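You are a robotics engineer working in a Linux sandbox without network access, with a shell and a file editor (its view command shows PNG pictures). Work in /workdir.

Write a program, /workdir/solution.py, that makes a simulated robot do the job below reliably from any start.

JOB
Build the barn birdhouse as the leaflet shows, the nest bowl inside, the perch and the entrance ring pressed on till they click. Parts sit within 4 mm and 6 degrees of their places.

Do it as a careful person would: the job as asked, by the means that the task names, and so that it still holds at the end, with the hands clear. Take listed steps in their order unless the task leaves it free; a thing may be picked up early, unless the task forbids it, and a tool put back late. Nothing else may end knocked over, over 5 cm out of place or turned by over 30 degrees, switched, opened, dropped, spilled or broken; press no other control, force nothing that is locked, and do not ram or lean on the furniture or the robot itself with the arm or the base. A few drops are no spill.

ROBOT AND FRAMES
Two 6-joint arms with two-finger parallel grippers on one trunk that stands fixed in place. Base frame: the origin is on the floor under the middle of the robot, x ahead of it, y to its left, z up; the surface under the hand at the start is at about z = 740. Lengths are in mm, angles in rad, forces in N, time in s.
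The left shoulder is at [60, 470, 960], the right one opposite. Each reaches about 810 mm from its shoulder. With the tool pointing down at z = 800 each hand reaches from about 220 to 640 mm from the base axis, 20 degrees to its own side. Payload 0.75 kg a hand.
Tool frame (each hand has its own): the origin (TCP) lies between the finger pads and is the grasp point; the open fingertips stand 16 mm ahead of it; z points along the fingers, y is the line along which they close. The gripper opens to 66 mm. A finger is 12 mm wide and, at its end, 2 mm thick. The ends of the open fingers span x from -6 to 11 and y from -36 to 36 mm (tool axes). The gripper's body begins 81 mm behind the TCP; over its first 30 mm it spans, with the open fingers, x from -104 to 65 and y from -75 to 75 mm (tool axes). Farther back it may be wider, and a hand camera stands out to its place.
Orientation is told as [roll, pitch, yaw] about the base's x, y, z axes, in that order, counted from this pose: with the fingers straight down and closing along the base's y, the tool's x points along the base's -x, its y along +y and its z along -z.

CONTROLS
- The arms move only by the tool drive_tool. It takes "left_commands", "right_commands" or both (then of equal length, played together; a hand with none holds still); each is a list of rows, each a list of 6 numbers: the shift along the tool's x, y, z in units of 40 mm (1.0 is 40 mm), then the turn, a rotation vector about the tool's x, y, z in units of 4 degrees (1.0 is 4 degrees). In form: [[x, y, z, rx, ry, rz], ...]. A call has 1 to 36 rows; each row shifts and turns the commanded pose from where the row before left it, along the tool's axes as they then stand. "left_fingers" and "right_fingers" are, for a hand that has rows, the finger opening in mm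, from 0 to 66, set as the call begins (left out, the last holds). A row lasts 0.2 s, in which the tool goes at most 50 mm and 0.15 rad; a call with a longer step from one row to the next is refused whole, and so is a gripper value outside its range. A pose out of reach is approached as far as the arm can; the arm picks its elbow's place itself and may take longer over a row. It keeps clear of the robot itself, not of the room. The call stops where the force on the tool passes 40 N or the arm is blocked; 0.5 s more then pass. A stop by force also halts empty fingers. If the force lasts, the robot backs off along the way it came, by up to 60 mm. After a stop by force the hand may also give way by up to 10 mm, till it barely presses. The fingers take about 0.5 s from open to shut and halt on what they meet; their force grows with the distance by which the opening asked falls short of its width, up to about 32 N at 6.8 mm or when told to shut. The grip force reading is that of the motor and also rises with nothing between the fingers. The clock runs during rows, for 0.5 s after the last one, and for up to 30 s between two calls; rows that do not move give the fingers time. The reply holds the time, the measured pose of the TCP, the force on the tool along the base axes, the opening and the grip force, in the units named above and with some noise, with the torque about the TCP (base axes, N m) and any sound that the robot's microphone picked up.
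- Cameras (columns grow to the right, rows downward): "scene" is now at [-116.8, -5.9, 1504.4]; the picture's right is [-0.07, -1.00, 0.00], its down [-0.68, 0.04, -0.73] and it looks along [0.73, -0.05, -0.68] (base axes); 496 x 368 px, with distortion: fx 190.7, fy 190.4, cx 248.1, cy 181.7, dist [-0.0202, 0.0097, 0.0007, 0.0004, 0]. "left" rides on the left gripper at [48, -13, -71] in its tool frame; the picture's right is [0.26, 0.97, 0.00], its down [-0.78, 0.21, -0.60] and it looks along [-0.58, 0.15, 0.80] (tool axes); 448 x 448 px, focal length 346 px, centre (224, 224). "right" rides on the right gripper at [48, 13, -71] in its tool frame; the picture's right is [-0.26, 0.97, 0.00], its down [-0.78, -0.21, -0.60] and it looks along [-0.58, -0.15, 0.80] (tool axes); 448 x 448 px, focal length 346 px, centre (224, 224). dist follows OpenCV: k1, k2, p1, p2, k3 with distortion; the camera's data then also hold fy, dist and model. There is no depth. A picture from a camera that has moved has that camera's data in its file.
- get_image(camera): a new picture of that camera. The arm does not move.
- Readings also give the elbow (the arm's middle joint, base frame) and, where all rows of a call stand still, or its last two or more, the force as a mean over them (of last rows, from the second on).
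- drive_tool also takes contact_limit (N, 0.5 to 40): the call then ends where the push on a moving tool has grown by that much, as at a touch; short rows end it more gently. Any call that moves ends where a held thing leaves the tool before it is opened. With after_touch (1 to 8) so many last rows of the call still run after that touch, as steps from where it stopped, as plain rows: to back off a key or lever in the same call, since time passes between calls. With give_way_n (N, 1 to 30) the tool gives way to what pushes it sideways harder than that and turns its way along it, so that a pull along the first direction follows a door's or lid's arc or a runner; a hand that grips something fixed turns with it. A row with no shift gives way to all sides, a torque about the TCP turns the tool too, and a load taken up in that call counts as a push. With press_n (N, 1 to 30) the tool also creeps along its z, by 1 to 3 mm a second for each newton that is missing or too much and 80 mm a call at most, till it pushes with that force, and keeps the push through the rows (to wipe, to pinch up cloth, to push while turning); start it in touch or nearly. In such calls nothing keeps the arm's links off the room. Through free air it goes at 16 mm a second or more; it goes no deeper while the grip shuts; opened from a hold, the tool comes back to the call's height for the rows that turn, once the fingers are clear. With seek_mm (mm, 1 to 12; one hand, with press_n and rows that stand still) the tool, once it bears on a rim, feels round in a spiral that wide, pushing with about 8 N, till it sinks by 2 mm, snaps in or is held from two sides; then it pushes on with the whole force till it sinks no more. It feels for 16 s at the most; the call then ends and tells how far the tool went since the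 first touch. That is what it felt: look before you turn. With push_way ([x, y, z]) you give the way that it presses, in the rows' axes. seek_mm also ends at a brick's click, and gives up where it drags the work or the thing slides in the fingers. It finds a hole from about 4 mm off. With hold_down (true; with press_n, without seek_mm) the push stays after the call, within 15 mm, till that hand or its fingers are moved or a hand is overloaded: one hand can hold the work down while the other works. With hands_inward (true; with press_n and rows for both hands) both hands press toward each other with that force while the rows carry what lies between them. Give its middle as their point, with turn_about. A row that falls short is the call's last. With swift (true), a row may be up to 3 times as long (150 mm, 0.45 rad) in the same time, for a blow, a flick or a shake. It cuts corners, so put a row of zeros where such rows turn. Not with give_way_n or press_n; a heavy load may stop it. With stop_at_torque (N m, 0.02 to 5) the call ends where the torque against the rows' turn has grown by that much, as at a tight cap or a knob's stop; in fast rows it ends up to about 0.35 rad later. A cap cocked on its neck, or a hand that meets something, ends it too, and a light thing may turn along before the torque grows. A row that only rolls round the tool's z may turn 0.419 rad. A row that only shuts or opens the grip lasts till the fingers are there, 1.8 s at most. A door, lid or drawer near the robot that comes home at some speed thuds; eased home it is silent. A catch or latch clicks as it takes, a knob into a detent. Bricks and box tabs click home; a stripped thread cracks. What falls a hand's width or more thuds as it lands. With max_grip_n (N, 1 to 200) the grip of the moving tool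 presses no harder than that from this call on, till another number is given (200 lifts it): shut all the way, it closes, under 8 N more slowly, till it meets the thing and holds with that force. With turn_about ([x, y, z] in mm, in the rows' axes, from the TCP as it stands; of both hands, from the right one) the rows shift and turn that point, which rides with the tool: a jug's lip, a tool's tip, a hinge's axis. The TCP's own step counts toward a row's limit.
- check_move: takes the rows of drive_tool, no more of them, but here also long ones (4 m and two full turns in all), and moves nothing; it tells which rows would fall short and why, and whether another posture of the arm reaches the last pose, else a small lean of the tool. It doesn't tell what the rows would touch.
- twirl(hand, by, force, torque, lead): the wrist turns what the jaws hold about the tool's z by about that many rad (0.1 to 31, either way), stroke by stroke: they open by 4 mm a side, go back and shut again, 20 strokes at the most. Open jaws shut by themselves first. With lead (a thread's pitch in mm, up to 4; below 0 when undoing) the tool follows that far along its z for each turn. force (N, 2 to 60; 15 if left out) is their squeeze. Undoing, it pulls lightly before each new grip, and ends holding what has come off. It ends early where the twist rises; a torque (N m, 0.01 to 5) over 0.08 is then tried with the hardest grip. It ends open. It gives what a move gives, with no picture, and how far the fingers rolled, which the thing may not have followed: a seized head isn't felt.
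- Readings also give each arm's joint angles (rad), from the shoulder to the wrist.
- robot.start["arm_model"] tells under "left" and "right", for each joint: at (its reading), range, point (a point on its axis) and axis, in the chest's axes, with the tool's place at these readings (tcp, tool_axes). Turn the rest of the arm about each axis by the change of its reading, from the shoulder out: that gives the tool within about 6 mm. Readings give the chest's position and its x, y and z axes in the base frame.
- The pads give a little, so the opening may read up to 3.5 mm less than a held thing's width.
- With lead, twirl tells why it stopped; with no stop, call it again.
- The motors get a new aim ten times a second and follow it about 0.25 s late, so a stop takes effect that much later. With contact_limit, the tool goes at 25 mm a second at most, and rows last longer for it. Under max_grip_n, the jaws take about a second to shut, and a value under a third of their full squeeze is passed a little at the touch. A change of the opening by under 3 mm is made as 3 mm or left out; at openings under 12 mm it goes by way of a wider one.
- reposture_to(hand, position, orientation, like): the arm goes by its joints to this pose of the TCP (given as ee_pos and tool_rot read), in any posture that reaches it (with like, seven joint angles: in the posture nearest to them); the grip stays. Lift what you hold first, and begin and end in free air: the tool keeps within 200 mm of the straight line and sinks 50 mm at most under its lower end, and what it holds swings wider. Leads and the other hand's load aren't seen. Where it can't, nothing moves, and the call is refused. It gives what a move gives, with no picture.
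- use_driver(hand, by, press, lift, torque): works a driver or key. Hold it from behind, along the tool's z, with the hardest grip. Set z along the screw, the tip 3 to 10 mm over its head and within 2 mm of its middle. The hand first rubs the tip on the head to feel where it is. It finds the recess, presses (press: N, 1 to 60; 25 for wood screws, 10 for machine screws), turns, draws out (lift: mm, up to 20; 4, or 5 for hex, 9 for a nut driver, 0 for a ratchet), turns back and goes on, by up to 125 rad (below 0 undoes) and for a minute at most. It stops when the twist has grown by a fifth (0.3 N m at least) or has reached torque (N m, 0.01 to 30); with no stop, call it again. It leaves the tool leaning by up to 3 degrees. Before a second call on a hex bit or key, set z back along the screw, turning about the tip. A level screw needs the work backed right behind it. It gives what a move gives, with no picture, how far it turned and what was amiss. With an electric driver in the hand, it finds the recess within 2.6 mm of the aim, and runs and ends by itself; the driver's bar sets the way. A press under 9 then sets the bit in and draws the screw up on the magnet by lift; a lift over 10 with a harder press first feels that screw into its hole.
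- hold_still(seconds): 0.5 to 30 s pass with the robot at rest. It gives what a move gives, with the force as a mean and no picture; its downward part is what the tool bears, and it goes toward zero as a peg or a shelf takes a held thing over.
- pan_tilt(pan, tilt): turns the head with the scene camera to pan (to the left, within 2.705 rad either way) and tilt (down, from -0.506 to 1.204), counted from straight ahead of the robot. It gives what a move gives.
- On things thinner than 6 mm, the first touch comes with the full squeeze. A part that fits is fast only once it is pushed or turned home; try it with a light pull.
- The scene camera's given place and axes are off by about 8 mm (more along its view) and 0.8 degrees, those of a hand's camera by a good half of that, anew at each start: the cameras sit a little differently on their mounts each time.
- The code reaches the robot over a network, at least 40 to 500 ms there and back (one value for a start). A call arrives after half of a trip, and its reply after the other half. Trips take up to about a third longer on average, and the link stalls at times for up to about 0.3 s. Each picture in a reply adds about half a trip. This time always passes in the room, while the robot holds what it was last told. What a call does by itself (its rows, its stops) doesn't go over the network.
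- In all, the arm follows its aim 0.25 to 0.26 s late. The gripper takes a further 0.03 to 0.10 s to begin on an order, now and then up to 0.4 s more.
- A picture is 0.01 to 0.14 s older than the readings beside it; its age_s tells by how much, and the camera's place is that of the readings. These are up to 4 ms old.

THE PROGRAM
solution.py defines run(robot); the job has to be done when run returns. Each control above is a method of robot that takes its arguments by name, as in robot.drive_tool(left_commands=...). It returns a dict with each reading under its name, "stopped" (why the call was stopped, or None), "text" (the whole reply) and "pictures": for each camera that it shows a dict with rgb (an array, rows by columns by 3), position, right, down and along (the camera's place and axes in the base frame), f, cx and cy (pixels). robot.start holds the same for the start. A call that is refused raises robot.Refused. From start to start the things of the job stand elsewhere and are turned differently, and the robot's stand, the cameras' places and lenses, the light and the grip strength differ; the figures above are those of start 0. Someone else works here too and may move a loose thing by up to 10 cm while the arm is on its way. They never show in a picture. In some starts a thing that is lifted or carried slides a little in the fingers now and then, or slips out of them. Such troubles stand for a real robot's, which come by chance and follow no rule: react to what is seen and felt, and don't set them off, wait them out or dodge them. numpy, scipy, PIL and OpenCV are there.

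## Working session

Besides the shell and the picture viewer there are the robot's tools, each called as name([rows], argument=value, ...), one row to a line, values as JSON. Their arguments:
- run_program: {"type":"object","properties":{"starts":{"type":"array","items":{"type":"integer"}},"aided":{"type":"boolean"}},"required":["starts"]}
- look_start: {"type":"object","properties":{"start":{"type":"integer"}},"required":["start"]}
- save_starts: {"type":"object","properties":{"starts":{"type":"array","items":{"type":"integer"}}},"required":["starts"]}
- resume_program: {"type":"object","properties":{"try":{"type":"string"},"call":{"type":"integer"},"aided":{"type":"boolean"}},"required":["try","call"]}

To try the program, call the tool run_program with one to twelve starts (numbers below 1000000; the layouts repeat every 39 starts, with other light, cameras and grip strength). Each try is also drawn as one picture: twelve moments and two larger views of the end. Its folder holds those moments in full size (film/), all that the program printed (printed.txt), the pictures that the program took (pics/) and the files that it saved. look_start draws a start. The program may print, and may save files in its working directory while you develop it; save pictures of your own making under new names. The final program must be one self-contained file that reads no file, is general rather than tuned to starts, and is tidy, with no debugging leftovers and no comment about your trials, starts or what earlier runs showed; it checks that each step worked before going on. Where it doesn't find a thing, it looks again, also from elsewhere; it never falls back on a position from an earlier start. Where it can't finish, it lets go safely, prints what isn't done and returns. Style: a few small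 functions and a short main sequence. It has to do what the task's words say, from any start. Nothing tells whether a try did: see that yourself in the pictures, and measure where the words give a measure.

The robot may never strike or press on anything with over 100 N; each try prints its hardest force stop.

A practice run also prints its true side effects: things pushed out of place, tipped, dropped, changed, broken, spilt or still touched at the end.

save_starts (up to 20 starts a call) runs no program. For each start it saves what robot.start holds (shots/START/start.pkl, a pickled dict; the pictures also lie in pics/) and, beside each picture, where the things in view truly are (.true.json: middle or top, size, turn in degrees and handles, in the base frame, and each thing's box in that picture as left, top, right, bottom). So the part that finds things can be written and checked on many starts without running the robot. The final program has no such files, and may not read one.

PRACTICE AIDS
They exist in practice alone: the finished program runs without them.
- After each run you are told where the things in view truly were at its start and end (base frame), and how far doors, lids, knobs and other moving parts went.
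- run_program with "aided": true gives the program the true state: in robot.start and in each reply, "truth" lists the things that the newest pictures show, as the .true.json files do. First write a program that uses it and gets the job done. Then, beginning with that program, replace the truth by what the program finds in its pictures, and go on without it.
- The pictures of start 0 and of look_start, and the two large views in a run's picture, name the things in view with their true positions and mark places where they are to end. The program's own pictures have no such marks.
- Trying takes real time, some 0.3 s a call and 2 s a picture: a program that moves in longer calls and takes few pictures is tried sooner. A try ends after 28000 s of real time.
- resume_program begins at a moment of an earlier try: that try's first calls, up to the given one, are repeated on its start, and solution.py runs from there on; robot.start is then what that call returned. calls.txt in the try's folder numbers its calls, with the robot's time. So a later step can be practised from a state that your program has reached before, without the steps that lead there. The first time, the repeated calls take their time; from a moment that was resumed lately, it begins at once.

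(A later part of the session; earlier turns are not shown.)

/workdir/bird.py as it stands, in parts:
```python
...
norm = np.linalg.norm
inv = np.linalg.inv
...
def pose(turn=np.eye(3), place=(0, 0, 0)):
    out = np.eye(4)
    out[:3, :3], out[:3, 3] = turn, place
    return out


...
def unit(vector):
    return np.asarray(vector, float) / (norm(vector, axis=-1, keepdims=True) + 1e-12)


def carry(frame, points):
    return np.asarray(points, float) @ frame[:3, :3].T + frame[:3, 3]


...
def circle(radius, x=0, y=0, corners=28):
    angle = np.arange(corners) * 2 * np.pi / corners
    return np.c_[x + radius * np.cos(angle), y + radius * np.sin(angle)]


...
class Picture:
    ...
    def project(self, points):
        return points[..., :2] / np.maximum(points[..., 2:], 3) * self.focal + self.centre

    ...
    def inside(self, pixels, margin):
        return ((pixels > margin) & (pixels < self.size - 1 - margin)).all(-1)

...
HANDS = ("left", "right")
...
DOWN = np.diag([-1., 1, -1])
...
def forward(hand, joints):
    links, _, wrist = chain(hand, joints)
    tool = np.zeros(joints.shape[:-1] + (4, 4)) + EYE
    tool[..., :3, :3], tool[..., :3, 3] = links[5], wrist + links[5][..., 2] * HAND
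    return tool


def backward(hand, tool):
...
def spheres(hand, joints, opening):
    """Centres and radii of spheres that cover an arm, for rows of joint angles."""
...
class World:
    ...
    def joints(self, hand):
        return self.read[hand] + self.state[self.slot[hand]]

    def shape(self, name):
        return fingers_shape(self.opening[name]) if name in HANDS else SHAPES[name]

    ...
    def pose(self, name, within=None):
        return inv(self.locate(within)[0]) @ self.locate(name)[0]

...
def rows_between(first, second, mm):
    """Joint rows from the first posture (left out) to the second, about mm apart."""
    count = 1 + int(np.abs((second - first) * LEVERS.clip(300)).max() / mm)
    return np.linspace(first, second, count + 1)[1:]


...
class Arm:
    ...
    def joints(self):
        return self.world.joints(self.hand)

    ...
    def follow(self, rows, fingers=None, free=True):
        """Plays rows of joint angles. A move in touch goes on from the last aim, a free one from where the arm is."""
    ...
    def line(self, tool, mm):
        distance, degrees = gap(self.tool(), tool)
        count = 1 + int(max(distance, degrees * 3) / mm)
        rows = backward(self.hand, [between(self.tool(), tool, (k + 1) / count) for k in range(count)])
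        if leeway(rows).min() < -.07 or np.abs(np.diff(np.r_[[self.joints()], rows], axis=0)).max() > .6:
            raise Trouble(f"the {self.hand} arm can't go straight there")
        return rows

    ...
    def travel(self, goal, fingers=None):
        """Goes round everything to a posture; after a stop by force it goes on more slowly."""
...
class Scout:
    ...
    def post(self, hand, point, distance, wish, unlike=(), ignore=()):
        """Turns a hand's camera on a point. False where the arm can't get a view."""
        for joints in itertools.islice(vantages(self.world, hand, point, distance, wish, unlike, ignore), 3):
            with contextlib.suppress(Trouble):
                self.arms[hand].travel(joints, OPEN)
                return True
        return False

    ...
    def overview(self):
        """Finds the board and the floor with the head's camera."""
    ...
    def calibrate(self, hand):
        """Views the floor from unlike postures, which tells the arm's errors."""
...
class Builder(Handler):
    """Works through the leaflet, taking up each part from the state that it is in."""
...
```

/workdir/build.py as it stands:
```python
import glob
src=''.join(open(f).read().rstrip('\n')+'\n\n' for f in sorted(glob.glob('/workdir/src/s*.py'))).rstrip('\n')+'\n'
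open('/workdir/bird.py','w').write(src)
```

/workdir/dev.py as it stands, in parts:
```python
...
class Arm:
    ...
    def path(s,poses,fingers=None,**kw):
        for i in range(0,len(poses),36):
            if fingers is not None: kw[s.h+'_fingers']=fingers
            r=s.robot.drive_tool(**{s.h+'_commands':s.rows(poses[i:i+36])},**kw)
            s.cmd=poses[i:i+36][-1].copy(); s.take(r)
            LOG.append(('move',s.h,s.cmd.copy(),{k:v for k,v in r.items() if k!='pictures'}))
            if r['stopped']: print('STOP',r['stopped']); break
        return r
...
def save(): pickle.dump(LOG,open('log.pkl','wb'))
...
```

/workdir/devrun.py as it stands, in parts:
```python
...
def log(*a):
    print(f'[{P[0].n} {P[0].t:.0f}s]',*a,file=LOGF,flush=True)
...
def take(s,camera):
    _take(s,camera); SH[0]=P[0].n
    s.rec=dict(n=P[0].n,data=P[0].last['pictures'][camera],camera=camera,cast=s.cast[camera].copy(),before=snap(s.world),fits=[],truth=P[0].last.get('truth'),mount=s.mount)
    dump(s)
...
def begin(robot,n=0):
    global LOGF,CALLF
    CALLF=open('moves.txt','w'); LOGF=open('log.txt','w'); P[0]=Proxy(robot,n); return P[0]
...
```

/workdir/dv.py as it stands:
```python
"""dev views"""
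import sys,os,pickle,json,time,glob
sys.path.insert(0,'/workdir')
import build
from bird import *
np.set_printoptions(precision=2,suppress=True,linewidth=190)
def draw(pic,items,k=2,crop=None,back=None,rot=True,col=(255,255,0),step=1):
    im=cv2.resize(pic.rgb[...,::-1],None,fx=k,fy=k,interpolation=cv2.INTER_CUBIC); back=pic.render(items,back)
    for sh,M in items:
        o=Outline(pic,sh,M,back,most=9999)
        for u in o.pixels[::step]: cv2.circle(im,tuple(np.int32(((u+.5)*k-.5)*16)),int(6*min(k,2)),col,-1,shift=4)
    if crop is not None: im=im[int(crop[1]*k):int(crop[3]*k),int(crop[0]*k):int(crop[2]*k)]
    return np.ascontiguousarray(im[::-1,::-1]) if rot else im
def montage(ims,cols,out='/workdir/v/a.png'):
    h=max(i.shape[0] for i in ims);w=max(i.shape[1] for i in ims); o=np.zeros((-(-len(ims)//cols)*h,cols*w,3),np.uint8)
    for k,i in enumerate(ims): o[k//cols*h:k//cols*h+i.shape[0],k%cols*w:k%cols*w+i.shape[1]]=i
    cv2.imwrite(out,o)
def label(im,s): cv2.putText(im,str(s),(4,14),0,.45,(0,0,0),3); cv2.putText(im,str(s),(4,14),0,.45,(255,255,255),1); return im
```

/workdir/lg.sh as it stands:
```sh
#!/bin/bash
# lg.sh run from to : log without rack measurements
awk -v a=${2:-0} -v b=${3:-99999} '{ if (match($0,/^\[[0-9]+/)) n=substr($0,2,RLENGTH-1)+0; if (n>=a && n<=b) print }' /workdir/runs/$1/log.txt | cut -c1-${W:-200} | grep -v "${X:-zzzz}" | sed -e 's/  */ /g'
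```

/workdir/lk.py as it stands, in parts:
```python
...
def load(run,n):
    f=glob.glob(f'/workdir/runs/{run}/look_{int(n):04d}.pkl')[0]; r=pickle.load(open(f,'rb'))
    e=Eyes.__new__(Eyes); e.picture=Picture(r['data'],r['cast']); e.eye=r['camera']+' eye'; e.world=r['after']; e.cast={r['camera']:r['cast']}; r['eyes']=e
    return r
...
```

```bash
cd /workdir && X='\] \+[lrs] \|settle' W=170 ./lg.sh 020_start33 40 | awk '{print}' | cut -c1-120 | grep -v "hover\|slide" | head -150
```

```text
[46 158s] gripped bowl 51.7 [-0.35 0.3 -0.1 0.15 -0.25 0.06]
[48 160s] in hand bowl 51.7 [ 0.36 0.81 -0.2 -0.31 0.44 -0.03]
[53 171s] set down [ 1.24 -0.36 0.8 0.07 -0.04 0.34]
[56 175s] plan floor left 8.5 z [-0. -0.17 -0.98]
[63 195s] entered [-0.87 -0.15 -1.55 -0.09 0.09 0.3 ]
[64 197s] gripped floor 26.8 [-1.14 -0.53 -1.4 -0.08 0.09 0.24]
[66 200s] in hand floor 26.8 [ 0.79 3.21 1.51 -0. -1.72 -0.1 ]
[72 226s] set down [ 1.48 -0.52 -0.8 -0.59 -0.18 0.11]
[75 230s] == checkpoint floor
[75 230s] plan bowl right 10.4 z [-0.06 0.34 -0.94]
[82 248s] gripped bowl 51.3 [ 0.28 0.11 -0.83 0.3 -0.17 -0.16]
[84 250s] in hand bowl 51.3 [-0.1 0.76 0.81 -0.07 0.25 -0.27]
[86 257s] sight [-1.08 -1.58 23.13 -0.27 0.06 0.01] -23.2
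[89 261s] sight [-1.08 0.88 4.77 0.18 0.01 0.15] -4.8
[96 270s] sight [-0.35 -0.7 -3.73 0.14 -0.07 0.03] 3.7
[98 273s] sight [ -0.59 -0.05 -12.59 0.24 0.04 0.15] 12.5
[101 278s] sight [ -0.5 -0.31 -12.4 0. 0.03 -0.01] 12.4
[101 278s] off bowl 1.7 0.0
[101 278s] == checkpoint bowl
[101 278s] plan far wall left 10.7 z [ 0.64 -0. -0.77]
[110 296s] gripped far wall 6.8 [ 0.18 -0.09 0.26 0.1 0.17 0.04]
[112 299s] in hand far wall 6.8 [-1.46 0.73 1.41 0.25 0.64 0.03]
[116 310s] sight [ 2.41 3.46 25.59 0.58 -0.47 0.11] -25.8
[119 314s] sight [ 0.95 -0.12 7.34 0.17 -0.39 -0.38] -7.4
[128 326s] sight [ 2.18 -1.34 0.49 -0.39 -0.33 0.19] -0.7
[131 332s] sight [ 0.89 0.64 -1.77 0.67 -0.2 -0.55] 1.5
[134 336s] sight [ 0.95 0.29 -9.22 0.78 -0.04 -0.42] 8.9
[137 344s] sight [ 0.98 0.27 -11.68 0.83 -0.12 -0.32] 11.3
[141 349s] sight [ 0.8 0.84 -12.86 0. -0.15 0.01] 12.9
[141 349s] off far wall 1.1 0.1
[141 349s] == checkpoint far wall
[141 349s] plan near wall left 10.7 z [ 0.64 -0. -0.77]
[149 366s] gripped near wall 6.8 [-0.32 -0.24 0.59 0.24 -0.18 -0.29]
[151 368s] in hand near wall 6.8 [-0.38 0.51 1.16 0.15 1.08 0.15]
[155 380s] sight [ 0.15 0.25 26.4 0.73 -0.16 -0.41] -26.7
[158 383s] sight [ 1. 0.28 6.08 0.21 -0.21 -0.07] -6.2
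[164 391s] sight [ 0.59 0.28 -3.07 -0.02 -0.08 -0.05] 3.1
[167 395s] sight [ 0.58 0.08 -12.11 -0.08 0.22 0.1 ] 12.1
[171 400s] sight [ 0.2 0.67 -12.74 -0.07 0.02 0.17] 12.7
[171 400s] off near wall 0.8 0.2
[171 400s] == checkpoint near wall
[171 400s] plan flower gable left 10.0 z [ 0.64 -0. -0.77]
[178 419s] gripped flower gable 7.3 [ 1.53 0.2 0.26 -0.09 0.55 -0.14]
[180 421s] in hand flower gable 7.3 [-2.17 0.46 1.14 0.43 -0.19 0.03]
[185 439s] sight [ 3.43 14.32 27.82 -0.19 -1.14 -0.34] -28.4
[188 443s] sight [ 1.39 1.79 7.03 0.13 -0.32 -0.21] -7.2
[194 451s] sight [ 1.1 -0.06 -1.19 0.07 -0.47 -0.04] 0.9
[197 457s] sight [ 1.46 0.19 -5.52 0.24 -0.26 -0.12] 5.4
[200 462s] sight [ 1.16 0.1 -12.86 0.14 -0.28 -0.05] 12.7
[204 467s] sight [ 0.46 -0.18 -13.12 -0.26 0.01 -0.2 ] 13.1
[204 467s] off flower gable 0.7 0.3
[204 467s] == checkpoint flower gable
[204 467s] plan front gable left 9.7 z [ 0.64 -0. -0.77]
[213 496s] gripped front gable 7.3 [-0.44 -0.7 0.3 0.16 -0.16 -0.02]
[215 498s] in hand front gable 7.3 [-0.64 0.33 2.01 0.1 0.61 -0.01]
[220 517s] sight [ 1.77 -15.17 24.02 0.41 -0.76 -0.36] -24.4
[225 524s] sight [ 1.42 -0.78 5.74 0.34 -0.27 -0.05] -5.9
[232 533s] sight [ 0.57 0.42 -4.42 -0.11 -0.11 0.01] 4.4
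[235 538s] sight [ 0.44 0.19 -12.22 -0.18 -0.1 0.21] 12.2
[239 544s] sight [ -0.24 0.17 -12.6 -0.2 0.07 0.14] 12.6
[239 544s] off front gable 0.4 0.3
[239 544s] == checkpoint front gable
[243 561s] orient perch -0.7848064041643444 4.0838895 4.116588
[243 561s] plan perch right 10.9 z [ 0.79 0. -0.62]
[250 576s] gripped perch 11.4 [ 0.2 -0.12 0.91 0.32 -0.01 0.15]
[252 578s] in hand perch 11.4 [-0.63 0.34 0.11 -0.04 2.19 -0.27]
[254 583s] sight [ 0.61 -0.82 25.8 -0.19 -0.22 -0.09] -25.8
[257 587s] sight [ 0.01 1.34 4.92 -0.12 -0.08 0.39] -4.9
[260 592s] sight [ 0.71 -1.49 0.39 3.32 0.08 0.2 ] -0.5
[262 597s] sight [ 0.38 -1.41 0.49 0.17 0.29 -0.14] -0.5
[264 603s] sight [-0.08 -0.1 -5.71 -2.99 0.32 0.12] 5.6
[267 608s] sight [ 0.12 -0.75 -6.19 -1.22 -0.65 0.02] 6.1
[267 608s] off perch 2.8 1.4
[275 633s] !! drive_tool None snap time: 633.1 | left_ee_pos: [252.5, 423.4, 1064.1] | left_tool_rot: [0.017, -0.218, -0
[275 633s] clinch right [-0.26 0. -0.97] 42.9 snap 33.4 [ 0.79 0.26 -3.43 0.19 0.32 0.01]
[277 638s] off perch 2.9 1.4
[277 638s] == checkpoint perch
[277 638s] plan ring right 10.2 z [ 0. 0. -1.]
[284 654s] gripped ring 46.2 [ 0.42 0.79 0.29 -0.16 0.04 -0.01]
[286 656s] in hand ring 46.0 [-0.16 0.54 -0.38 -0.19 -0.32 -0.29]
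[288 664s] sight [-2.73 -0.25 22.89 0.42 0.3 -0.77] -23.1
[292 669s] sight [-0.4 -0.37 5.2 0.19 0.2 0.03] -5.3
[302 685s] sight [ 0.64 0.41 -3.78 -0.66 -0.15 0.54] 3.6
[310 703s] !! drive_tool None snap time: 702.9 | left_ee_pos: [354.2, -41.9, 891.2] | left_tool_rot: [0.03, -0.279, -0.0
[310 703s] clinch left [ 0.26 0. -0.97] 19.1 snap 33.3 [-0.98 0.36 0.84 -0.15 -0.22 0.58]
[316 711s] sight [ 0.22 0.31 -4.81 0.07 -0.19 0.02] 4.8
[316 711s] off ring 1.0 0.5
[316 711s] == checkpoint ring
[316 711s] plan beam left 10.1 z [ 0. 0.34 -0.94]
[323 734s] gripped beam 12.8 [ 0.45 -1.87 0.53 -0.02 0.05 0.18]
[325 736s] in hand beam 12.8 [-0.75 0.29 0.13 -0.35 -0.78 -0.08]
[329 750s] sight [ 1.2 0.99 18.86 -0.33 -1.33 -0.01] -19.3
[333 756s] sight [0.21 0.33 3.21 0.07 0.04 0.16] -3.3
[337 762s] sight [ 0.12 -1.35 0.07 -0.07 -0.33 0.22] -0.2
[340 770s] sight [ 0.29 -1.16 -3.66 0.51 0.24 0.41] 3.2
[343 774s] sight [ 0.11 -1.43 -10.89 0.51 0.18 0.51] 10.5
[347 781s] sight [ 0.33 -1.29 -11.94 -0.3 -0.67 0.27] 11.6
[347 781s] off beam 1.2 0.8
[347 781s] == checkpoint beam
[347 781s] plan first panel right 6.2 z [-0.87 0. -0.5 ]
[359 805s] gripped first panel 6.8 [-0.87 -0.67 0.5 0.19 -0.05 0.13]
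[361 808s] in hand first panel 6.8 [-1.26 -0.06 2.16 -0.35 -2.11 -0.53]
[365 817s] sight [-3.69 1.49 29.49 -0.15 0.06 0.09] -29.6
[370 824s] sight [-0.04 0.06 5.64 -0.18 -0.27 -0.29] -5.8
[374 831s] sight [-0.67 0.22 0.61 0.2 -0.16 -0.44] -0.8
[377 838s] sight [-0. 0.62 -2.4 0.07 0.11 0.16] 2.3
[380 843s] sight [ 0.48 0.48 -9.49 0.33 -0.03 -0.32] 9.2
[383 852s] sight [ 0.31 0.52 -9.65 0.41 -0.08 -0.02] 9.3
[386 861s] sight [ 0.6 0.36 -9.54 0.65 -0.34 -0.34] 9.0
[389 871s] sight [ 0.96 0.15 -9.51 0.91 -0.5 -0.48] 8.7
[393 877s] sight [ 1.05 0.05 -10.91 -0.2 0.02 0.43] 10.7
[393 877s] off first panel 1.7 0.5
[393 877s] == checkpoint first panel
[393 877s] plan second panel right 5.5 z [-0.87 0. -0.5 ]
[402 900s] gripped second panel 6.8 [ 0.26 0.72 -0.26 -0.05 -0.1 -0.2 ]
[404 902s] in hand second panel 6.8 [-0.42 0.5 -0.34 0.07 -0.64 0.06]
[408 913s] sight [ 2.56 2.09 27.9 -0.27 -1.2 -0.61] -28.3
[412 919s] sight [-7.54 -3.84 4.17 0.25 -3.87 2.95] -4.7
[417 927s] sight [11.48 4.2 1.01 0.37 2.85 -3.52] -1.6
[420 934s] sight [ 9.25 6.15 1.52 0.4 2.93 -3.32] -2.1
[423 942s] sight [ 9.33 6.4 2.11 0.6 3.21 -3.17] -2.9
[426 946s] sight [ 5.29 5.77 4.62 -0.26 3.8 -2.59] -5.3
[431 954s] sight [ 2.39 0.37 0.85 0.47 0.06 -0.44] -1.2
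[434 961s] sight [ 0.75 1.81 1.37 0.53 0.37 -0.15] -1.8
[437 969s] sight [-0.43 0.61 -2.44 0.14 0.02 -0.25] 2.3
[440 973s] sight [ -1.32 0.24 -10.17 0.14 -0.03 0.16] 10.1
[444 980s] sight [-1.95 0.69 -9.95 -0.02 0.15 -0.01] 9.9
[444 980s] off second panel 1.3 0.2
[444 980s] == checkpoint second panel
[444 980s] plan cupola left 9.9 z [ 0. 0.34 -0.94]
[452 1002s] gripped cupola 27.1 [ 0.45 -0.08 0.47 0.11 0.13 0.1 ]
[454 1005s] in hand cupola 27.1 [-0.71 0.02 -0.46 0.61 -0.19 0.14]
[459 1019s] sight [ 1.62 1.4 24.21 1.16 -0.22 -0.23] -24.3
[463 1025s] sight [ 1.31 0.35 4.95 -0.05 -0.26 0.06] -5.0
[467 1031s] sight [ 0.26 0.01 -3.35 -0.28 -0.12 0.08] 3.3
[470 1037s] sight [ -0.14 -0.67 -10.06 -0.81 -0. -0.17] 10.0
[474 1044s] sight [ 0.14 0. -10.59 0.37 -0.61 0.01] 10.5
[474 1044s] off cupola 0.7 0.6
[474 1044s] == checkpoint cupola
[477 1056s] orient hat 0.8750261775551922 3.3799145 4.7533274
[477 1056s] plan hat left 10.2 z [ 0. 0.5 -0.87]
[483 1066s] gripped hat 25.5 [ 0.8 -1.86 0.7 0.27 -0.01 0.35]
[485 1068s] in hand hat 25.5 [-0.17 0.13 -1.31 0.65 1.05 -0.25]
[489 1080s] sight [ 2.38 1.67 20.96 1.24 0.61 0.69] -21.1
[492 1085s] sight [ 1.46 0.39 5.74 -0.19 -0.33 0. ] -5.8
[499 1096s] sight [ 0.1 -0.54 -1.75 -0.59 -1.04 0.49] 1.6
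[502 1101s] sight [-0.14 -0.32 -5.81 0.03 -0.84 0.16] 5.8
[506 1108s] sight [-0.53 -0.26 -6.33 -0.03 -0.52 0.01] 6.3
[506 1108s] off hat 1.3 0.4
[506 1108s] == checkpoint hat
```

```bash
cd /workdir && X='wall\|panel\|vane\|cupola\|beam\|ring\|perch' ./lg.sh 020_start2 225 250 | head -50; echo; X='wall\|panel\|vane\|cupola\|beam\|ring\|perch\|gable' ./lg.sh 020_start16 62 105 | head -60;  X='panel\|vane\|cupola\|beam\|ring\|perch' ./lg.sh 020_start16 222 235 | head -20
```

```text
[225 427s] r floor: ok q0.56 f0.66 n237 s1.7 d1.0/0.1
[225 427s] r flower gable: ok q0.77 f0.80 n157 s1.9 d1.5/1.1
[226 427s] l floor: ok q0.57 f0.65 n254 s1.6 d0.3/0.1
[226 427s] l flower gable: ok q0.60 f0.64 n261 s1.9 d0.3/0.2
[226 427s] sight [ 0.16 14.23 31.52 -0.74 -1.28 -1.08] -32.2
[227 430s] settle [ 0.69 -1.75 -1.81] 1.09
[228 431s] settle [ 0.81 -1.35 -0.16] 0.23
[228 431s] hover [-0.82 3.34 6.15 0.11 0.03 -0.19] -6.2
[229 431s] r floor: ok q0.39 f0.63 n210 s0.4 d0.1/0.0
[229 431s] r flower gable: ok q0.38 f0.60 n117 s0.7 d0.5/0.5
[230 431s] l floor: ok q0.57 f0.64 n280 s1.7 d0.2/0.1
[230 431s] l flower gable: ok q0.54 f0.65 n262 s2.4 d0.1/0.4
[230 431s] sight [-0.92 2.97 5.73 0.13 0.03 -0.05] -5.8
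[231 433s] settle [ 0.49 -1.25 0.48] 0.34
[232 434s] settle [-0.05 -0.27 1.55] 0.14
[233 435s] settle [-0.41 -0.19 -0.94] 0.11
[234 436s] settle [ 0.52 -0.42 0.53] 0.11
[235 437s] settle [ 0.2 -0.53 0.58] 0.12
[236 438s] settle [-0.76 0.16 -0.08] 0.21
[237 439s] settle [ 0.45 -0.19 -0.92] 0.02
[238 440s] settle [-1.6 1.14 -1.77] 0.47
[239 441s] hover [-1.11 -0.24 0.06 -0.12 0.17 0.31] -0.2
[240 443s] slide [ 0.32 0.25 -2. 0.15 -0.19 -0.03] 1.9
[241 443s] r floor: ok q0.39 f0.60 n189 s0.5 d0.2/0.1
[241 443s] r flower gable: ok q0.30 f0.53 n39 s1.1 d1.0/0.6
[242 443s] l floor: ok q0.56 f0.67 n323 s2.3 d0.3/0.1
[242 443s] l flower gable: ok q0.50 f0.63 n255 s2.2 d0.8/0.6
[242 443s] sight [-1.4 0.58 -1.9 0.36 0.16 0.16] 1.8
[243 447s] slide [ -0.13 0.7 -12.89 0.01 0.1 -0.05] 12.8
[244 447s] r floor: ok q0.42 f0.66 n188 s0.4 d0.2/0.1
[244 447s] r flower gable: NO q0.34 f0.59 n14 s0.2 d0.6/0.3
[245 447s] l floor: ok q0.53 f0.63 n183 s2.2 d0.4/0.1
[245 447s] l flower gable: ok q0.63 f0.68 n235 s1.1 d1.3/1.1
[245 447s] sight [ -2.07 0.22 -13.61 -0.03 1.3 -0.35] 13.0
[248 452s] r floor: ok q0.41 f0.62 n186 s0.3 d0.1/0.0
[248 452s] r flower gable: ok q0.41 f0.66 n23 s1.2 d1.4/1.3
[249 452s] l floor: ok q0.50 f0.68 n273 s2.2 d0.4/0.0
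[249 452s] l flower gable: ok q0.59 f0.63 n208 s3.9 d1.0/1.6
[249 452s] sight [ 1.27 -0.73 -12.15 -0.55 0.16 -0.08] 12.0
[249 452s] off flower gable 1.5 0.6
[249 452s] == checkpoint flower gable
[249 452s] plan front gable left -0.7 z [ 0.77 -0. -0.64]
[249 452s] relay hat left 11.936406466146192 [364.28 301.76 743.44]

[62 206s] settle [ 0.14 -0.85 1.02] 0.27
[63 208s] entered [-1.09 1.67 -2.09 -0.25 -0.1 0.15]
[64 209s] gripped floor 26.9 [-1.52 1.3 -1.85 -0.23 -0.21 0.03]
[66 212s] r floor: ok q0.53 f0.59 n357 s2.1 d2.5/1.0
[66 212s] in hand floor 26.9 [ 1.45 1.63 1.56 -0.76 -0.65 0.1 ]
[68 221s] r floor: ok q0.55 f0.54 n354 s0.2 d0.1/0.2
[69 223s] settle [0.09 1.3 2.71] 0.71
[70 225s] set down [ 1.42 -0.3 0.67 -0.02 -0.33 0.29]
[73 229s] r floor: ok q0.68 f0.75 n300 s2.6 d1.5/0.5
[73 229s] == checkpoint floor
[73 229s] plan bowl left 1.6 z [ 0.61 -0.11 -0.79]
[76 243s] l bowl: ok q0.57 f0.75 n123 s1.5 d0.4/0.1
[78 245s] l bowl: ok q0.69 f0.74 n141 s1.2 d0.5/0.1
[79 247s] settle [ 1.72 15.01 -25.4 ] 2.74
[80 248s] settle [ 1.83 15.75 -25.93] 2.96
[81 249s] settle [ 1.56 16.34 -25.79] 3.5
[81 249s] gripped bowl 0 [ 16.94 15.74 -19.11 -1.69 2.49 1.76]
[83 253s] TROUBLE the fingers missed the bowl
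[83 253s] plan bowl left 2.4 z [ 0.61 -0.11 -0.79]
[85 254s] l bowl: ok q0.58 f0.75 n119 s0.8 d0.3/0.1
[87 256s] l bowl: ok q0.69 f0.77 n140 s1.0 d0.7/0.1
[88 259s] settle [ 2.46 -6.13 15.44] 1.81
[89 260s] settle [ 2.2 -4.15 15.25] 1.34
[90 261s] settle [ 2.98 -5.16 14.35] 1.78
[91 262s] gripped bowl 42.6 [-12.42 -6.73 9.42 1.15 -1.87 -1.22]
[93 266s] TROUBLE the fingers missed the bowl
[93 266s] plan bowl left 2.8 z [ 0.61 -0.11 -0.79]
[95 268s] l bowl: ok q0.55 f0.74 n121 s2.8 d7.1/1.2 x2.5
[97 270s] l bowl: ok q0.67 f0.74 n140 s0.3 d0.2/0.0
[98 272s] settle [ 3.29 2.09 -3.25] 1.24
[99 273s] settle [ 3.67 4.81 -1.21] 0.5
[100 274s] settle [ 4.1 6.33 -0.19] 0.6
[101 275s] settle [4.09 6.22 0.01] 0.56
[102 277s] gripped bowl 51.7 [ 0.86 -1.27 0.84 0.04 0.1 -0.22]
[104 279s] l bowl: ok q0.62 f0.75 n139 s1.2 d2.5/0.3
[104 279s] in hand bowl 51.7 [ 1.91 0.23 1.62 0.3 -0.13 0.06]
[222 476s] r floor: ok q0.50 f0.61 n272 s0.5 d0.3/0.0
[222 476s] r far wall: ok q0.48 f0.64 n298 s1.1 d0.1/0.1
[222 476s] r near wall: ok q0.49 f0.73 n231 s2.0 d0.2/0.2
[222 476s] r flower gable: ok q0.60 f0.58 n157 s0.6 d0.4/0.1
[223 476s] l floor: ok q0.58 f0.64 n328 s4.0 d0.7/0.1
[223 476s] l far wall: ok q0.66 f0.61 n257 s1.1 d0.1/0.1
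[223 476s] l near wall: NO q0.27 f0.15 n8 s1.9 d0.2/0.1
[223 476s] l flower gable: ok q0.58 f0.66 n178 s2.6 d0.5/0.3
[223 476s] sight [ 0.59 0.64 -12.71 0.25 0.76 0.16] 12.3
[226 480s] r floor: ok q0.54 f0.67 n268 s0.7 d0.4/0.0
[226 480s] r far wall: ok q0.47 f0.67 n297 s0.8 d0.1/0.1
[226 480s] r near wall: ok q0.56 f0.71 n228 s1.6 d0.2/0.1
[226 480s] r flower gable: ok q0.60 f0.66 n159 s0.4 d0.6/0.3
[227 480s] l floor: ok q0.60 f0.67 n304 s1.0 d0.1/0.1
[227 480s] l far wall: ok q0.67 f0.74 n315 s1.4 d0.2/0.1
[227 480s] l near wall: ok q0.47 f0.63 n110 s1.8 d0.3/0.1
[227 480s] l flower gable: ok q0.48 f0.40 n213 s2.6 d0.4/0.5
[227 480s] sight [ 0.07 0.55 -12.9 -0.31 0.17 -0.21] 12.8
[227 480s] off flower gable 1.0 0.4
[227 480s] == checkpoint flower gable
```

```bash
cd /workdir && awk '$1>=74 && $1<=103' runs/020_start16/moves.txt | cut -c1-170; X='panel\|vane\|cupola\|beam\|ring\|perch' ./lg.sh 020_start16 228 235 | head -8;  X='wall\|panel\|vane\|cupola\|beam\|ring\|perch' ./lg.sh 020_start2 250 262 | head -20; grep -h "hat" runs/020_start2/log.txt | head -8; python lk.py 020_start16 231 020_start2 253@hat 255@hat c=3
```

```text
74 234.6 drive_tool right 22 [ 247.7 -414.1 1062.5] F [4. 2. 2.] w 39.8 q [0.205, -0.476, 1.959, 0.083, 1.474, -0.035]
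75 242.6 drive_tool left 36 [550.6  51.2 801. ] F [-7.  8.  3.] w 66.0 q [-0.825, 1.135, 0.877, 0.625, 0.71, 2.124]
77 244.7 drive_tool left 5 [567.   42.8 800. ] F [-9.  7. 10.] w 66.0 q [-0.813, 1.192, 0.776, 0.608, 0.713, 2.172]
79 247.0 drive_tool left 6 [578.8  31.7 797.4] F [-12.   2.  21.] w 66.0 q [-0.81, 1.256, 0.663, 0.586, 0.728, 2.208]
80 248.1 drive_tool left 2 [578.7  31.  797.9] F [  1. -11.  22.] w 66.0 q [-0.81, 1.254, 0.665, 0.586, 0.724, 2.209]
81 249.2 drive_tool left 2 [579.   30.5 797.7] F [  2. -12.  28.] w 66.0 q [-0.81, 1.254, 0.668, 0.59, 0.717, 2.215]
82 250.7 drive_tool left 4 [576.5  28.1 797.1] F [  7. -15.  16.] w 66.0 q [-0.815, 1.252, 0.675, 0.593, 0.711, 2.215]
83 252.9 drive_tool left 8 [544.5  46.1 799.4] F [ 10. -11.  -0.] w 66.0 q [-0.837, 1.129, 0.895, 0.635, 0.693, 2.127]
84 254.3 drive_tool left 2 [548.9  52.  800.3] F [-1. -3.  5.] w 66.0 q [-0.825, 1.129, 0.888, 0.619, 0.705, 2.12]
86 256.4 drive_tool left 5 [571.4  48.6 799.7] F [-7.  4. 19.] w 66.0 q [-0.801, 1.19, 0.779, 0.605, 0.71, 2.178]
88 258.7 drive_tool left 6 [577.9  52.8 757.6] F [-10.   7.  10.] w 65.5 q [-0.784, 1.301, 0.685, 0.563, 0.723, 2.191]
89 259.8 drive_tool left 2 [578.2  50.9 757.7] F [ 8. -9. -3.] w 66.0 q [-0.786, 1.302, 0.686, 0.568, 0.713, 2.187]
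90 260.8 drive_tool left 2 [577.4  51.8 758.7] F [-3.  4. -2.] w 66.0 q [-0.787, 1.303, 0.679, 0.564, 0.731, 2.194]
91 262.3 drive_tool left 4 [577.7  54.3 757.8] F [-10.  10.   3.] w 42.6 q [-0.784, 1.303, 0.679, 0.558, 0.738, 2.189]
92 263.8 drive_tool left 4 [576.8  52.9 757.9] F [ 1. -4.  2.] w 65.3 q [-0.785, 1.302, 0.68, 0.555, 0.735, 2.187]
93 266.1 drive_tool left 8 [551.   65.1 779.4] F [ 13. -11.  -4.] w 65.6 q [-0.805, 1.161, 0.885, 0.593, 0.713, 2.124]
94 267.5 drive_tool left 2 [551.7  54.6 802.4] F [ 10. -10.  -4.] w 65.6 q [-0.817, 1.125, 0.89, 0.614, 0.702, 2.128]
96 269.8 drive_tool left 5 [574.   57.6 788.2] F [-9.  9.  4.] w 65.6 q [-0.779, 1.197, 0.795, 0.565, 0.688, 2.213]
98 271.6 drive_tool left 4 [582.2  50.  775.8] F [-16.   9.   5.] w 65.5 q [-0.776, 1.264, 0.704, 0.543, 0.698, 2.229]
99 272.7 drive_tool left 2 [581.9  47.4 773.7] F [-13.   6.   7.] w 65.2 q [-0.781, 1.271, 0.699, 0.554, 0.692, 2.234]
100 273.8 drive_tool left 2 [581.5  45.9 772.7] F [-15.   7.   7.] w 65.0 q [-0.781, 1.277, 0.69, 0.544, 0.695, 2.248]
101 274.9 drive_tool left 2 [581.5  46.  772.5] F [-0. -8. -2.] w 65.0 q [-0.781, 1.277, 0.69, 0.545, 0.695, 2.247]
102 276.9 drive_tool left 4 [586.9  53.1 772.4] F [-1.  2.  3.] w 51.7 q [-0.769, 1.277, 0.692, 0.551, 0.695, 2.245]
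103 279.2 drive_tool left 8 [591.4  60.5 795.2] F [ 7. -8. -5.] w 51.7 q [-0.757, 1.235, 0.693, 0.523, 0.739, 2.289]
[231 501s] l front gable: NO q0.08 f0.13 n269 s2.0 d0.2/1.4
[231 501s] TROUBLE the front gable is not where it was
[231 501s] Traceback (most recent call last):
 File "/workdir/bird.py", line 1808, in mount
 if self.advance(name):
 ~~~~~~~~~~~~^^^^^^
 File "/workdir/bird.py", line 1778, in advance
 self.fetch(name)
[252 466s] l hat: ok q0.60 f0.76 n178 s1.6 d0.8/0.6
[254 468s] l hat: ok q0.55 f0.75 n176 s1.0 d0.2/0.3
[255 469s] settle [ 0.06 0.04 -0.53] 0.53
[256 471s] gripped hat 36.8 [ 0.29 -0.08 -0.25 0.34 -0.03 0.64]
[258 474s] TROUBLE the fingers missed the hat
[258 474s] plan front gable left -0.6 z [ 0.77 -0. -0.64]
[258 474s] relay hat left 11.93705325142645 [364.26 301.77 743.44]
[260 476s] l hat: ok q0.60 f0.77 n178 s0.6 d0.2/0.2
[262 478s] l hat: ok q0.55 f0.76 n176 s0.5 d0.0/0.1
[38 140s]     l spot hat: [345. 298. 742.] yaw 0 (0.6s)
[249 452s] relay hat left 11.936406466146192 [364.28 301.76 743.44]
[252 466s]     l hat: ok q0.60 f0.76 n178 s1.6 d0.8/0.6
[254 468s]     l hat: ok q0.55 f0.75 n176 s1.0 d0.2/0.3
[256 471s] gripped hat 36.8 [ 0.29 -0.08 -0.25  0.34 -0.03  0.64]
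[258 474s] TROUBLE the fingers missed the hat
[258 474s] relay hat left 11.93705325142645 [364.26 301.77 743.44]
[260 476s]     l hat: ok q0.60 f0.77 n178 s0.6 d0.2/0.2Traceback (most recent call last):
  File "/workdir/lk.py", line 26, in <module>
    plain=a.endswith('!'); a=a.rstrip('!'); n,_,c=a.partition('@'); r=load(run,n)
                                                                      ~~~~^^^^^^^
  File "/workdir/lk.py", line 4, in load
    f=glob.glob(f'/workdir/runs/{run}/look_{int(n):04d}.pkl')[0]; r=pickle.load(open(f,'rb'))
      ~~~~~~~~~~~~~~~~~~~~~~~~~~~~~~~~~~~~~~~~~~~~~~~~~~~~~~~^^^
IndexError: list index out of range
```

View /workdir/v/a.png

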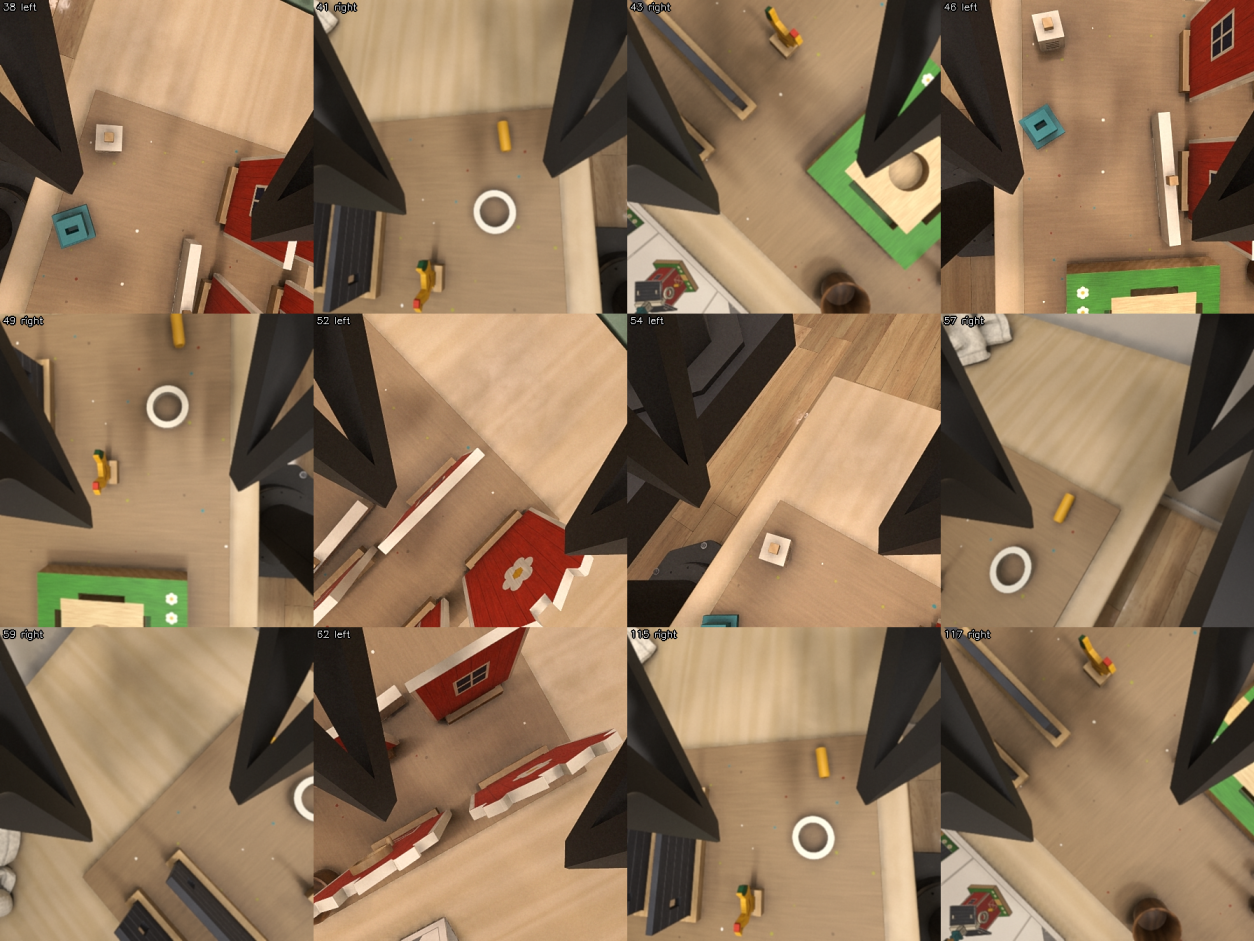

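```bash
cd /workdir && cat > t7.py <<'E'
from lk import *
cands=[]
for run in ('020_start33','020_start0','020_start16'):
  for f in sorted(glob.glob(f'runs/{run}/look_*.pkl')):
    r=pickle.load(open(f,'rb'))
    if r['camera']=='scene': continue
    w=r['after']; o=OTHER[r['camera']]; M=w.pose(o,r['camera']+' eye')
    P=carry(M,[(-100,0,-106),(60,0,-80),(0,70,-100),(0,-70,-100),(0,0,-150)]); u=P[:,:2]/P[:,2:]*346
    k=((np.abs(u)<224).all(1)&(P[:,2]>50)).sum()
    if k>=4: cands.append((run,r['n'],unit(inv(M)[:3,3]-[0,0,-100]).round(1),k))
seen=[]
for c in cands:
    if all(norm(c[2]-s[2])>.35 for s in seen): seen.append(c)
print(seen)
ims=[]
for run,n,_,_ in seen[:6]:
    r=load(run,n); e=r['eyes']; w=e.world; o=OTHER[r['camera']]; im=np.ascontiguousarray(((e.picture.rgb[...,::-1]/255)**.55*255).astype(np.uint8))
    c,rad=spheres(o,w.joints(o)[None],w.opening[o]); 
    for p,q in zip(carry(inv(w.pose(e.eye)),c[0]),rad):
        if q>0 and p[2]>q: cv2.circle(im,tuple(e.picture.project(p).astype(int).tolist()),int(q*346/np.sqrt(p[2]**2-q*q)),(0,255,255),1)
    ims.append(label(np.ascontiguousarray(im[::-1,::-1]),f'{run} {n}'))
montage(ims,3)
E
python t7.py
```

```text
[('020_start33', 369, array([0.6, 0.1, 0.8]), np.int64(4)), ('020_start33', 407, array([ 0.2, -0.3,  0.9]), np.int64(4))]
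```

View /workdir/v/a.png

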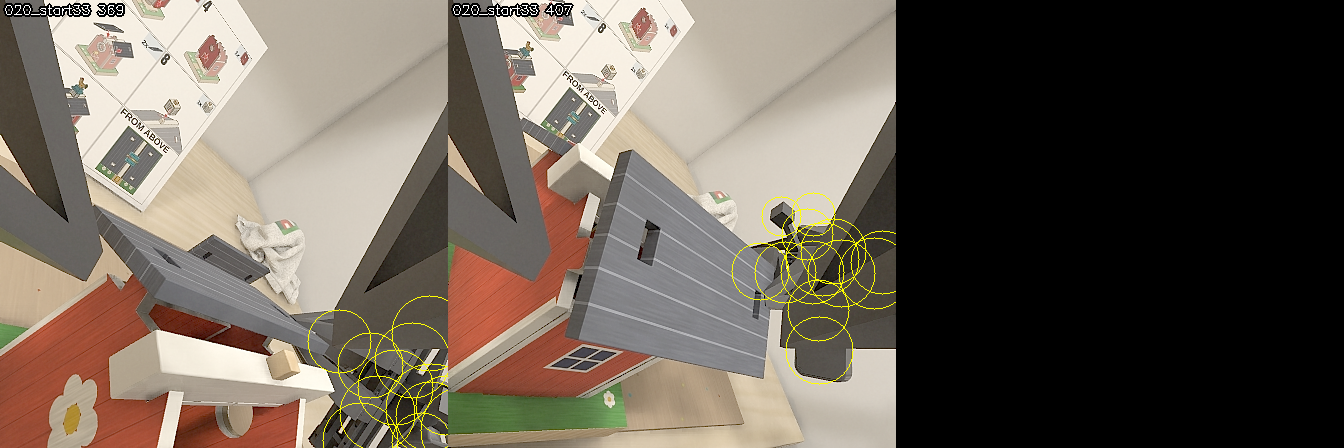

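```bash
cd /workdir && ls runs/020_start16/ck* runs/020_start0/ck* runs/020_start2/ck* | xargs -n1 basename | tr '\n' ' '; cp solution.py whole.py; cat > solution.py <<'E'
import sys; sys.path.insert(0,'/workdir')
from devrun import *
def run(robot):
    r=begin(robot); b=Builder(r); w=b.world
    try:
        b.overview()
        for h in HANDS: b.calibrate(h)
        a=b.arms['right']; q=backward('right',pose(DOWN,(430,-60,900))); q[5]=0
        a.travel(q,66)
        P=np.array([430,-60,1030.]); d=unit([1,-.55,-.2])
        print(b.post('left',P-d*130,190,d*4))
        for roll in np.radians(range(-165,166,22)):
            q[5]=roll; a.follow(rows_between(a.joints(),q,60)); b.eyes.take('left')
    except Exception as e: log(traceback.format_exc()); print('FAILED',repr(e))
E
```

```text
ck_0038.pkl ck_0075.pkl ck_0109.pkl ck_0149.pkl ck_0206.pkl ck_0243.pkl ck_0276.pkl ck_0319.pkl ck_0360.pkl ck_0401.pkl ck_0055.pkl ck_0073.pkl ck_0128.pkl ck_0158.pkl ck_0192.pkl ck_0227.pkl ck_0038.pkl ck_0061.pkl ck_0083.pkl ck_0174.pkl ck_0210.pkl ck_0249.pkl 
```

run_program(starts=[0])

```text
start 0: the program ran to its end; ended at 172 s after 65 calls; force stops 0; side effects: none; picture: runs/021_start0/film.png
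truly, at the start (base frame, mm): birdhouse floor middle [460.0, -33.0, 759.0], turned -103.0 degrees; nest bowl middle [372.0, -174.0, 763.0], turned 97.0 degrees; front gable middle [575.0, 160.0, 820.0], turned -90.0 degrees; flower gable middle [580.0, 305.0, 820.0], turned -90.0 degrees; window wall middle [480.0, 302.0, 804.0], turned -90.0 degrees; roof panel middle [580.0, -275.0, 783.0], turned -170.0 degrees; window wall middle [480.0, 158.0, 804.0], turned -90.0 degrees; roof panel middle [510.0, -275.0, 783.0], turned -170.0 degrees; ridge beam middle [334.0, 244.0, 765.0], turned -87.0 degrees; wooden cupola middle [340.0, 365.0, 763.0], turned -139.0 degrees; cupola roof middle [284.0, 101.0, 758.0], turned 177.0 degrees; rooster vane middle [425.0, -222.0, 772.0], turned -90.0 degrees; entrance ring middle [313.0, -350.0, 752.0], turned 109.0 degrees; wooden perch middle [385.0, -387.0, 752.0], turned -8.0 degrees; birdhouse project board middle [450.0, -20.0, 749.0], turned -90.0 degrees
truly, at the end (base frame, mm): birdhouse floor middle [460.0, -33.0, 759.0], turned -103.0 degrees; nest bowl middle [372.0, -174.0, 763.0], turned 97.0 degrees; front gable middle [575.0, 160.0, 820.0], turned -90.0 degrees; flower gable middle [580.0, 305.0, 820.0], turned -90.0 degrees; window wall middle [480.0, 302.0, 804.0], turned -90.0 degrees; roof panel middle [580.0, -275.0, 783.0], turned -170.0 degrees; window wall middle [480.0, 158.0, 804.0], turned -90.0 degrees; roof panel middle [510.0, -275.0, 783.0], turned -170.0 degrees; ridge beam middle [334.0, 244.0, 765.0], turned -87.0 degrees; wooden cupola middle [340.0, 365.0, 763.0], turned -139.0 degrees; cupola roof middle [284.0, 101.0, 758.0], turned 177.0 degrees; rooster vane middle [425.0, -222.0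, 772.0], turned -90.0 degrees; entrance ring middle [313.0, -350.0, 752.0], turned 109.0 degrees; wooden perch middle [385.0, -387.0, 752.0], turned -8.0 degrees; birdhouse project board middle [450.0, -20.0, 749.0], turned -90.0 degrees; birdhouse leaflet middle [745.0, -21.0, 873.0], turned -88.0 degrees
True
```

```bash
cd /workdir && cat > t8.py <<'E'
from lk import *
ns=[int(f[-8:-4]) for f in sorted(glob.glob('runs/021_start0/look_*.pkl'))][-16:]
ims=[]
g=np.stack(np.meshgrid(np.arange(-130,100,2.),np.arange(-100,101,2.),np.arange(-260,24,2.),indexing='ij'),-1); occ=np.zeros(g.shape[:3],int)
for n in ns:
    r=load('021_start0',n); e=r['eyes']; w=e.world; im=np.ascontiguousarray(((e.picture.rgb[...,::-1]/255)**.6*255).astype(np.uint8))
    M=w.pose('right',e.eye); u=e.picture.project(carry(M,g)); dark=(e.picture.rgb.mean(2)<100).astype(np.uint8)
    ins=e.picture.inside(u,0); ui=np.rint(u).astype(int).clip(0,447); occ+=ins&(dark[ui[...,1],ui[...,0]]==0)
    c,rad=spheres('right',w.joints('right')[None],66)
    up=(inv(w.pose(e.eye))[:3,:3]@Z)[:2]; a=np.degrees(np.arctan2(up[0],-up[1]))
    ims.append(label(cv2.warpAffine(im,cv2.getRotationMatrix2D((224,224),a,1),(448,448))[:,60:400].copy(),n))
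montage(ims[::2],4); np.save('/tmp/occ.npy',occ)
E
python t8.py
```

```text
(no output)
```

View /workdir/v/a.png

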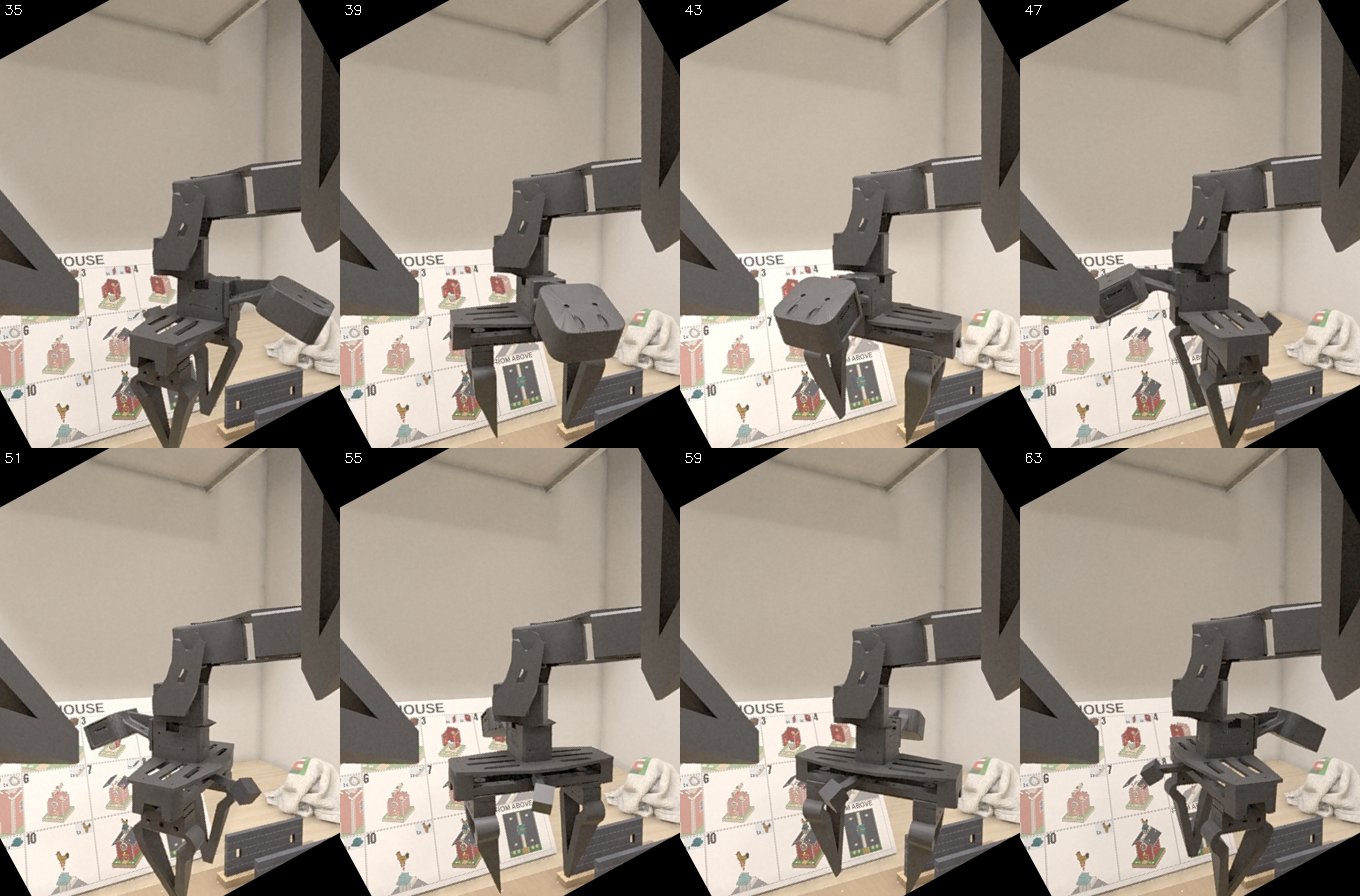

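```bash
cd /workdir && cat > t7.py <<'E'
from dv import *
occ=np.load('/tmp/occ.npy')<=0
from scipy import ndimage
lab,_=ndimage.label(occ); occ=lab==lab[65,50,65]
ax=[np.arange(-130,100,2.),np.arange(-100,101,2.),np.arange(-260,24,2.)]
q=np.array([[0,0.,1.2,0,1,0]]); c,rad=spheres('right',q,66); c=carry(inv(forward('right',q[0])),c[0])
ims=[]
for i,j in ((0,2),(1,2),(0,1)):
    m=occ.any(3-i-j).T; im=cv2.cvtColor(cv2.resize(np.uint8(255-m*140),None,fx=4,fy=4,interpolation=cv2.INTER_NEAREST),cv2.COLOR_GRAY2BGR)
    f=lambda p:(int((p[0]-ax[i][0]+1)*2),int((p[1]-ax[j][0]+1)*2))
    for v in range(-260,101,20):
        cv2.line(im,f((v,-300)),f((v,300)),(255,200,200) if v%100 else (255,0,0),1); cv2.line(im,f((-300,v)),f((300,v)),(255,200,200) if v%100 else (255,0,0),1)
    for p,r in zip(c[:-5],rad): cv2.circle(im,f(p[[i,j]]),int(max(r,1)*2),(0,0,255),1)
    ims.append(im)
montage(ims,3)
g=np.stack(np.meshgrid(*ax,indexing='ij'),-1)[occ&~ndimage.binary_erosion(occ)]
d=(norm(g[:,None]-c,axis=2)-np.maximum(rad,0)).min(1); s=(g[:,2]<-72)&(g[:,2]>-200)
for k in np.argsort(-d*s)[:400:25]: print(g[k],d[k].round(1),end='; ')
E
python t7.py
```

```text
[ 12. -74. -74.] 12.9; [ 14.  66. -74.] 10.4; [ 16. -44. -74.] 9.8; [-14. -72. -74.] 9.5; [ 22.  36. -80.] 9.2; [-14.  74. -76.] 8.9; [ 16. -62. -76.] 8.6; [ 20. -38. -80.] 8.4; [-16.  68. -74.] 8.2; [ 14.  24. -74.] 8.0; [-10.  70. -74.] 7.8; [ 14. -10. -76.] 7.5; [ 26.  24. -84.] 7.4; [  8. -72. -78.] 7.3; [ 12. -14. -76.] 7.2; [ 18.  56. -78.] 7.0; 
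```

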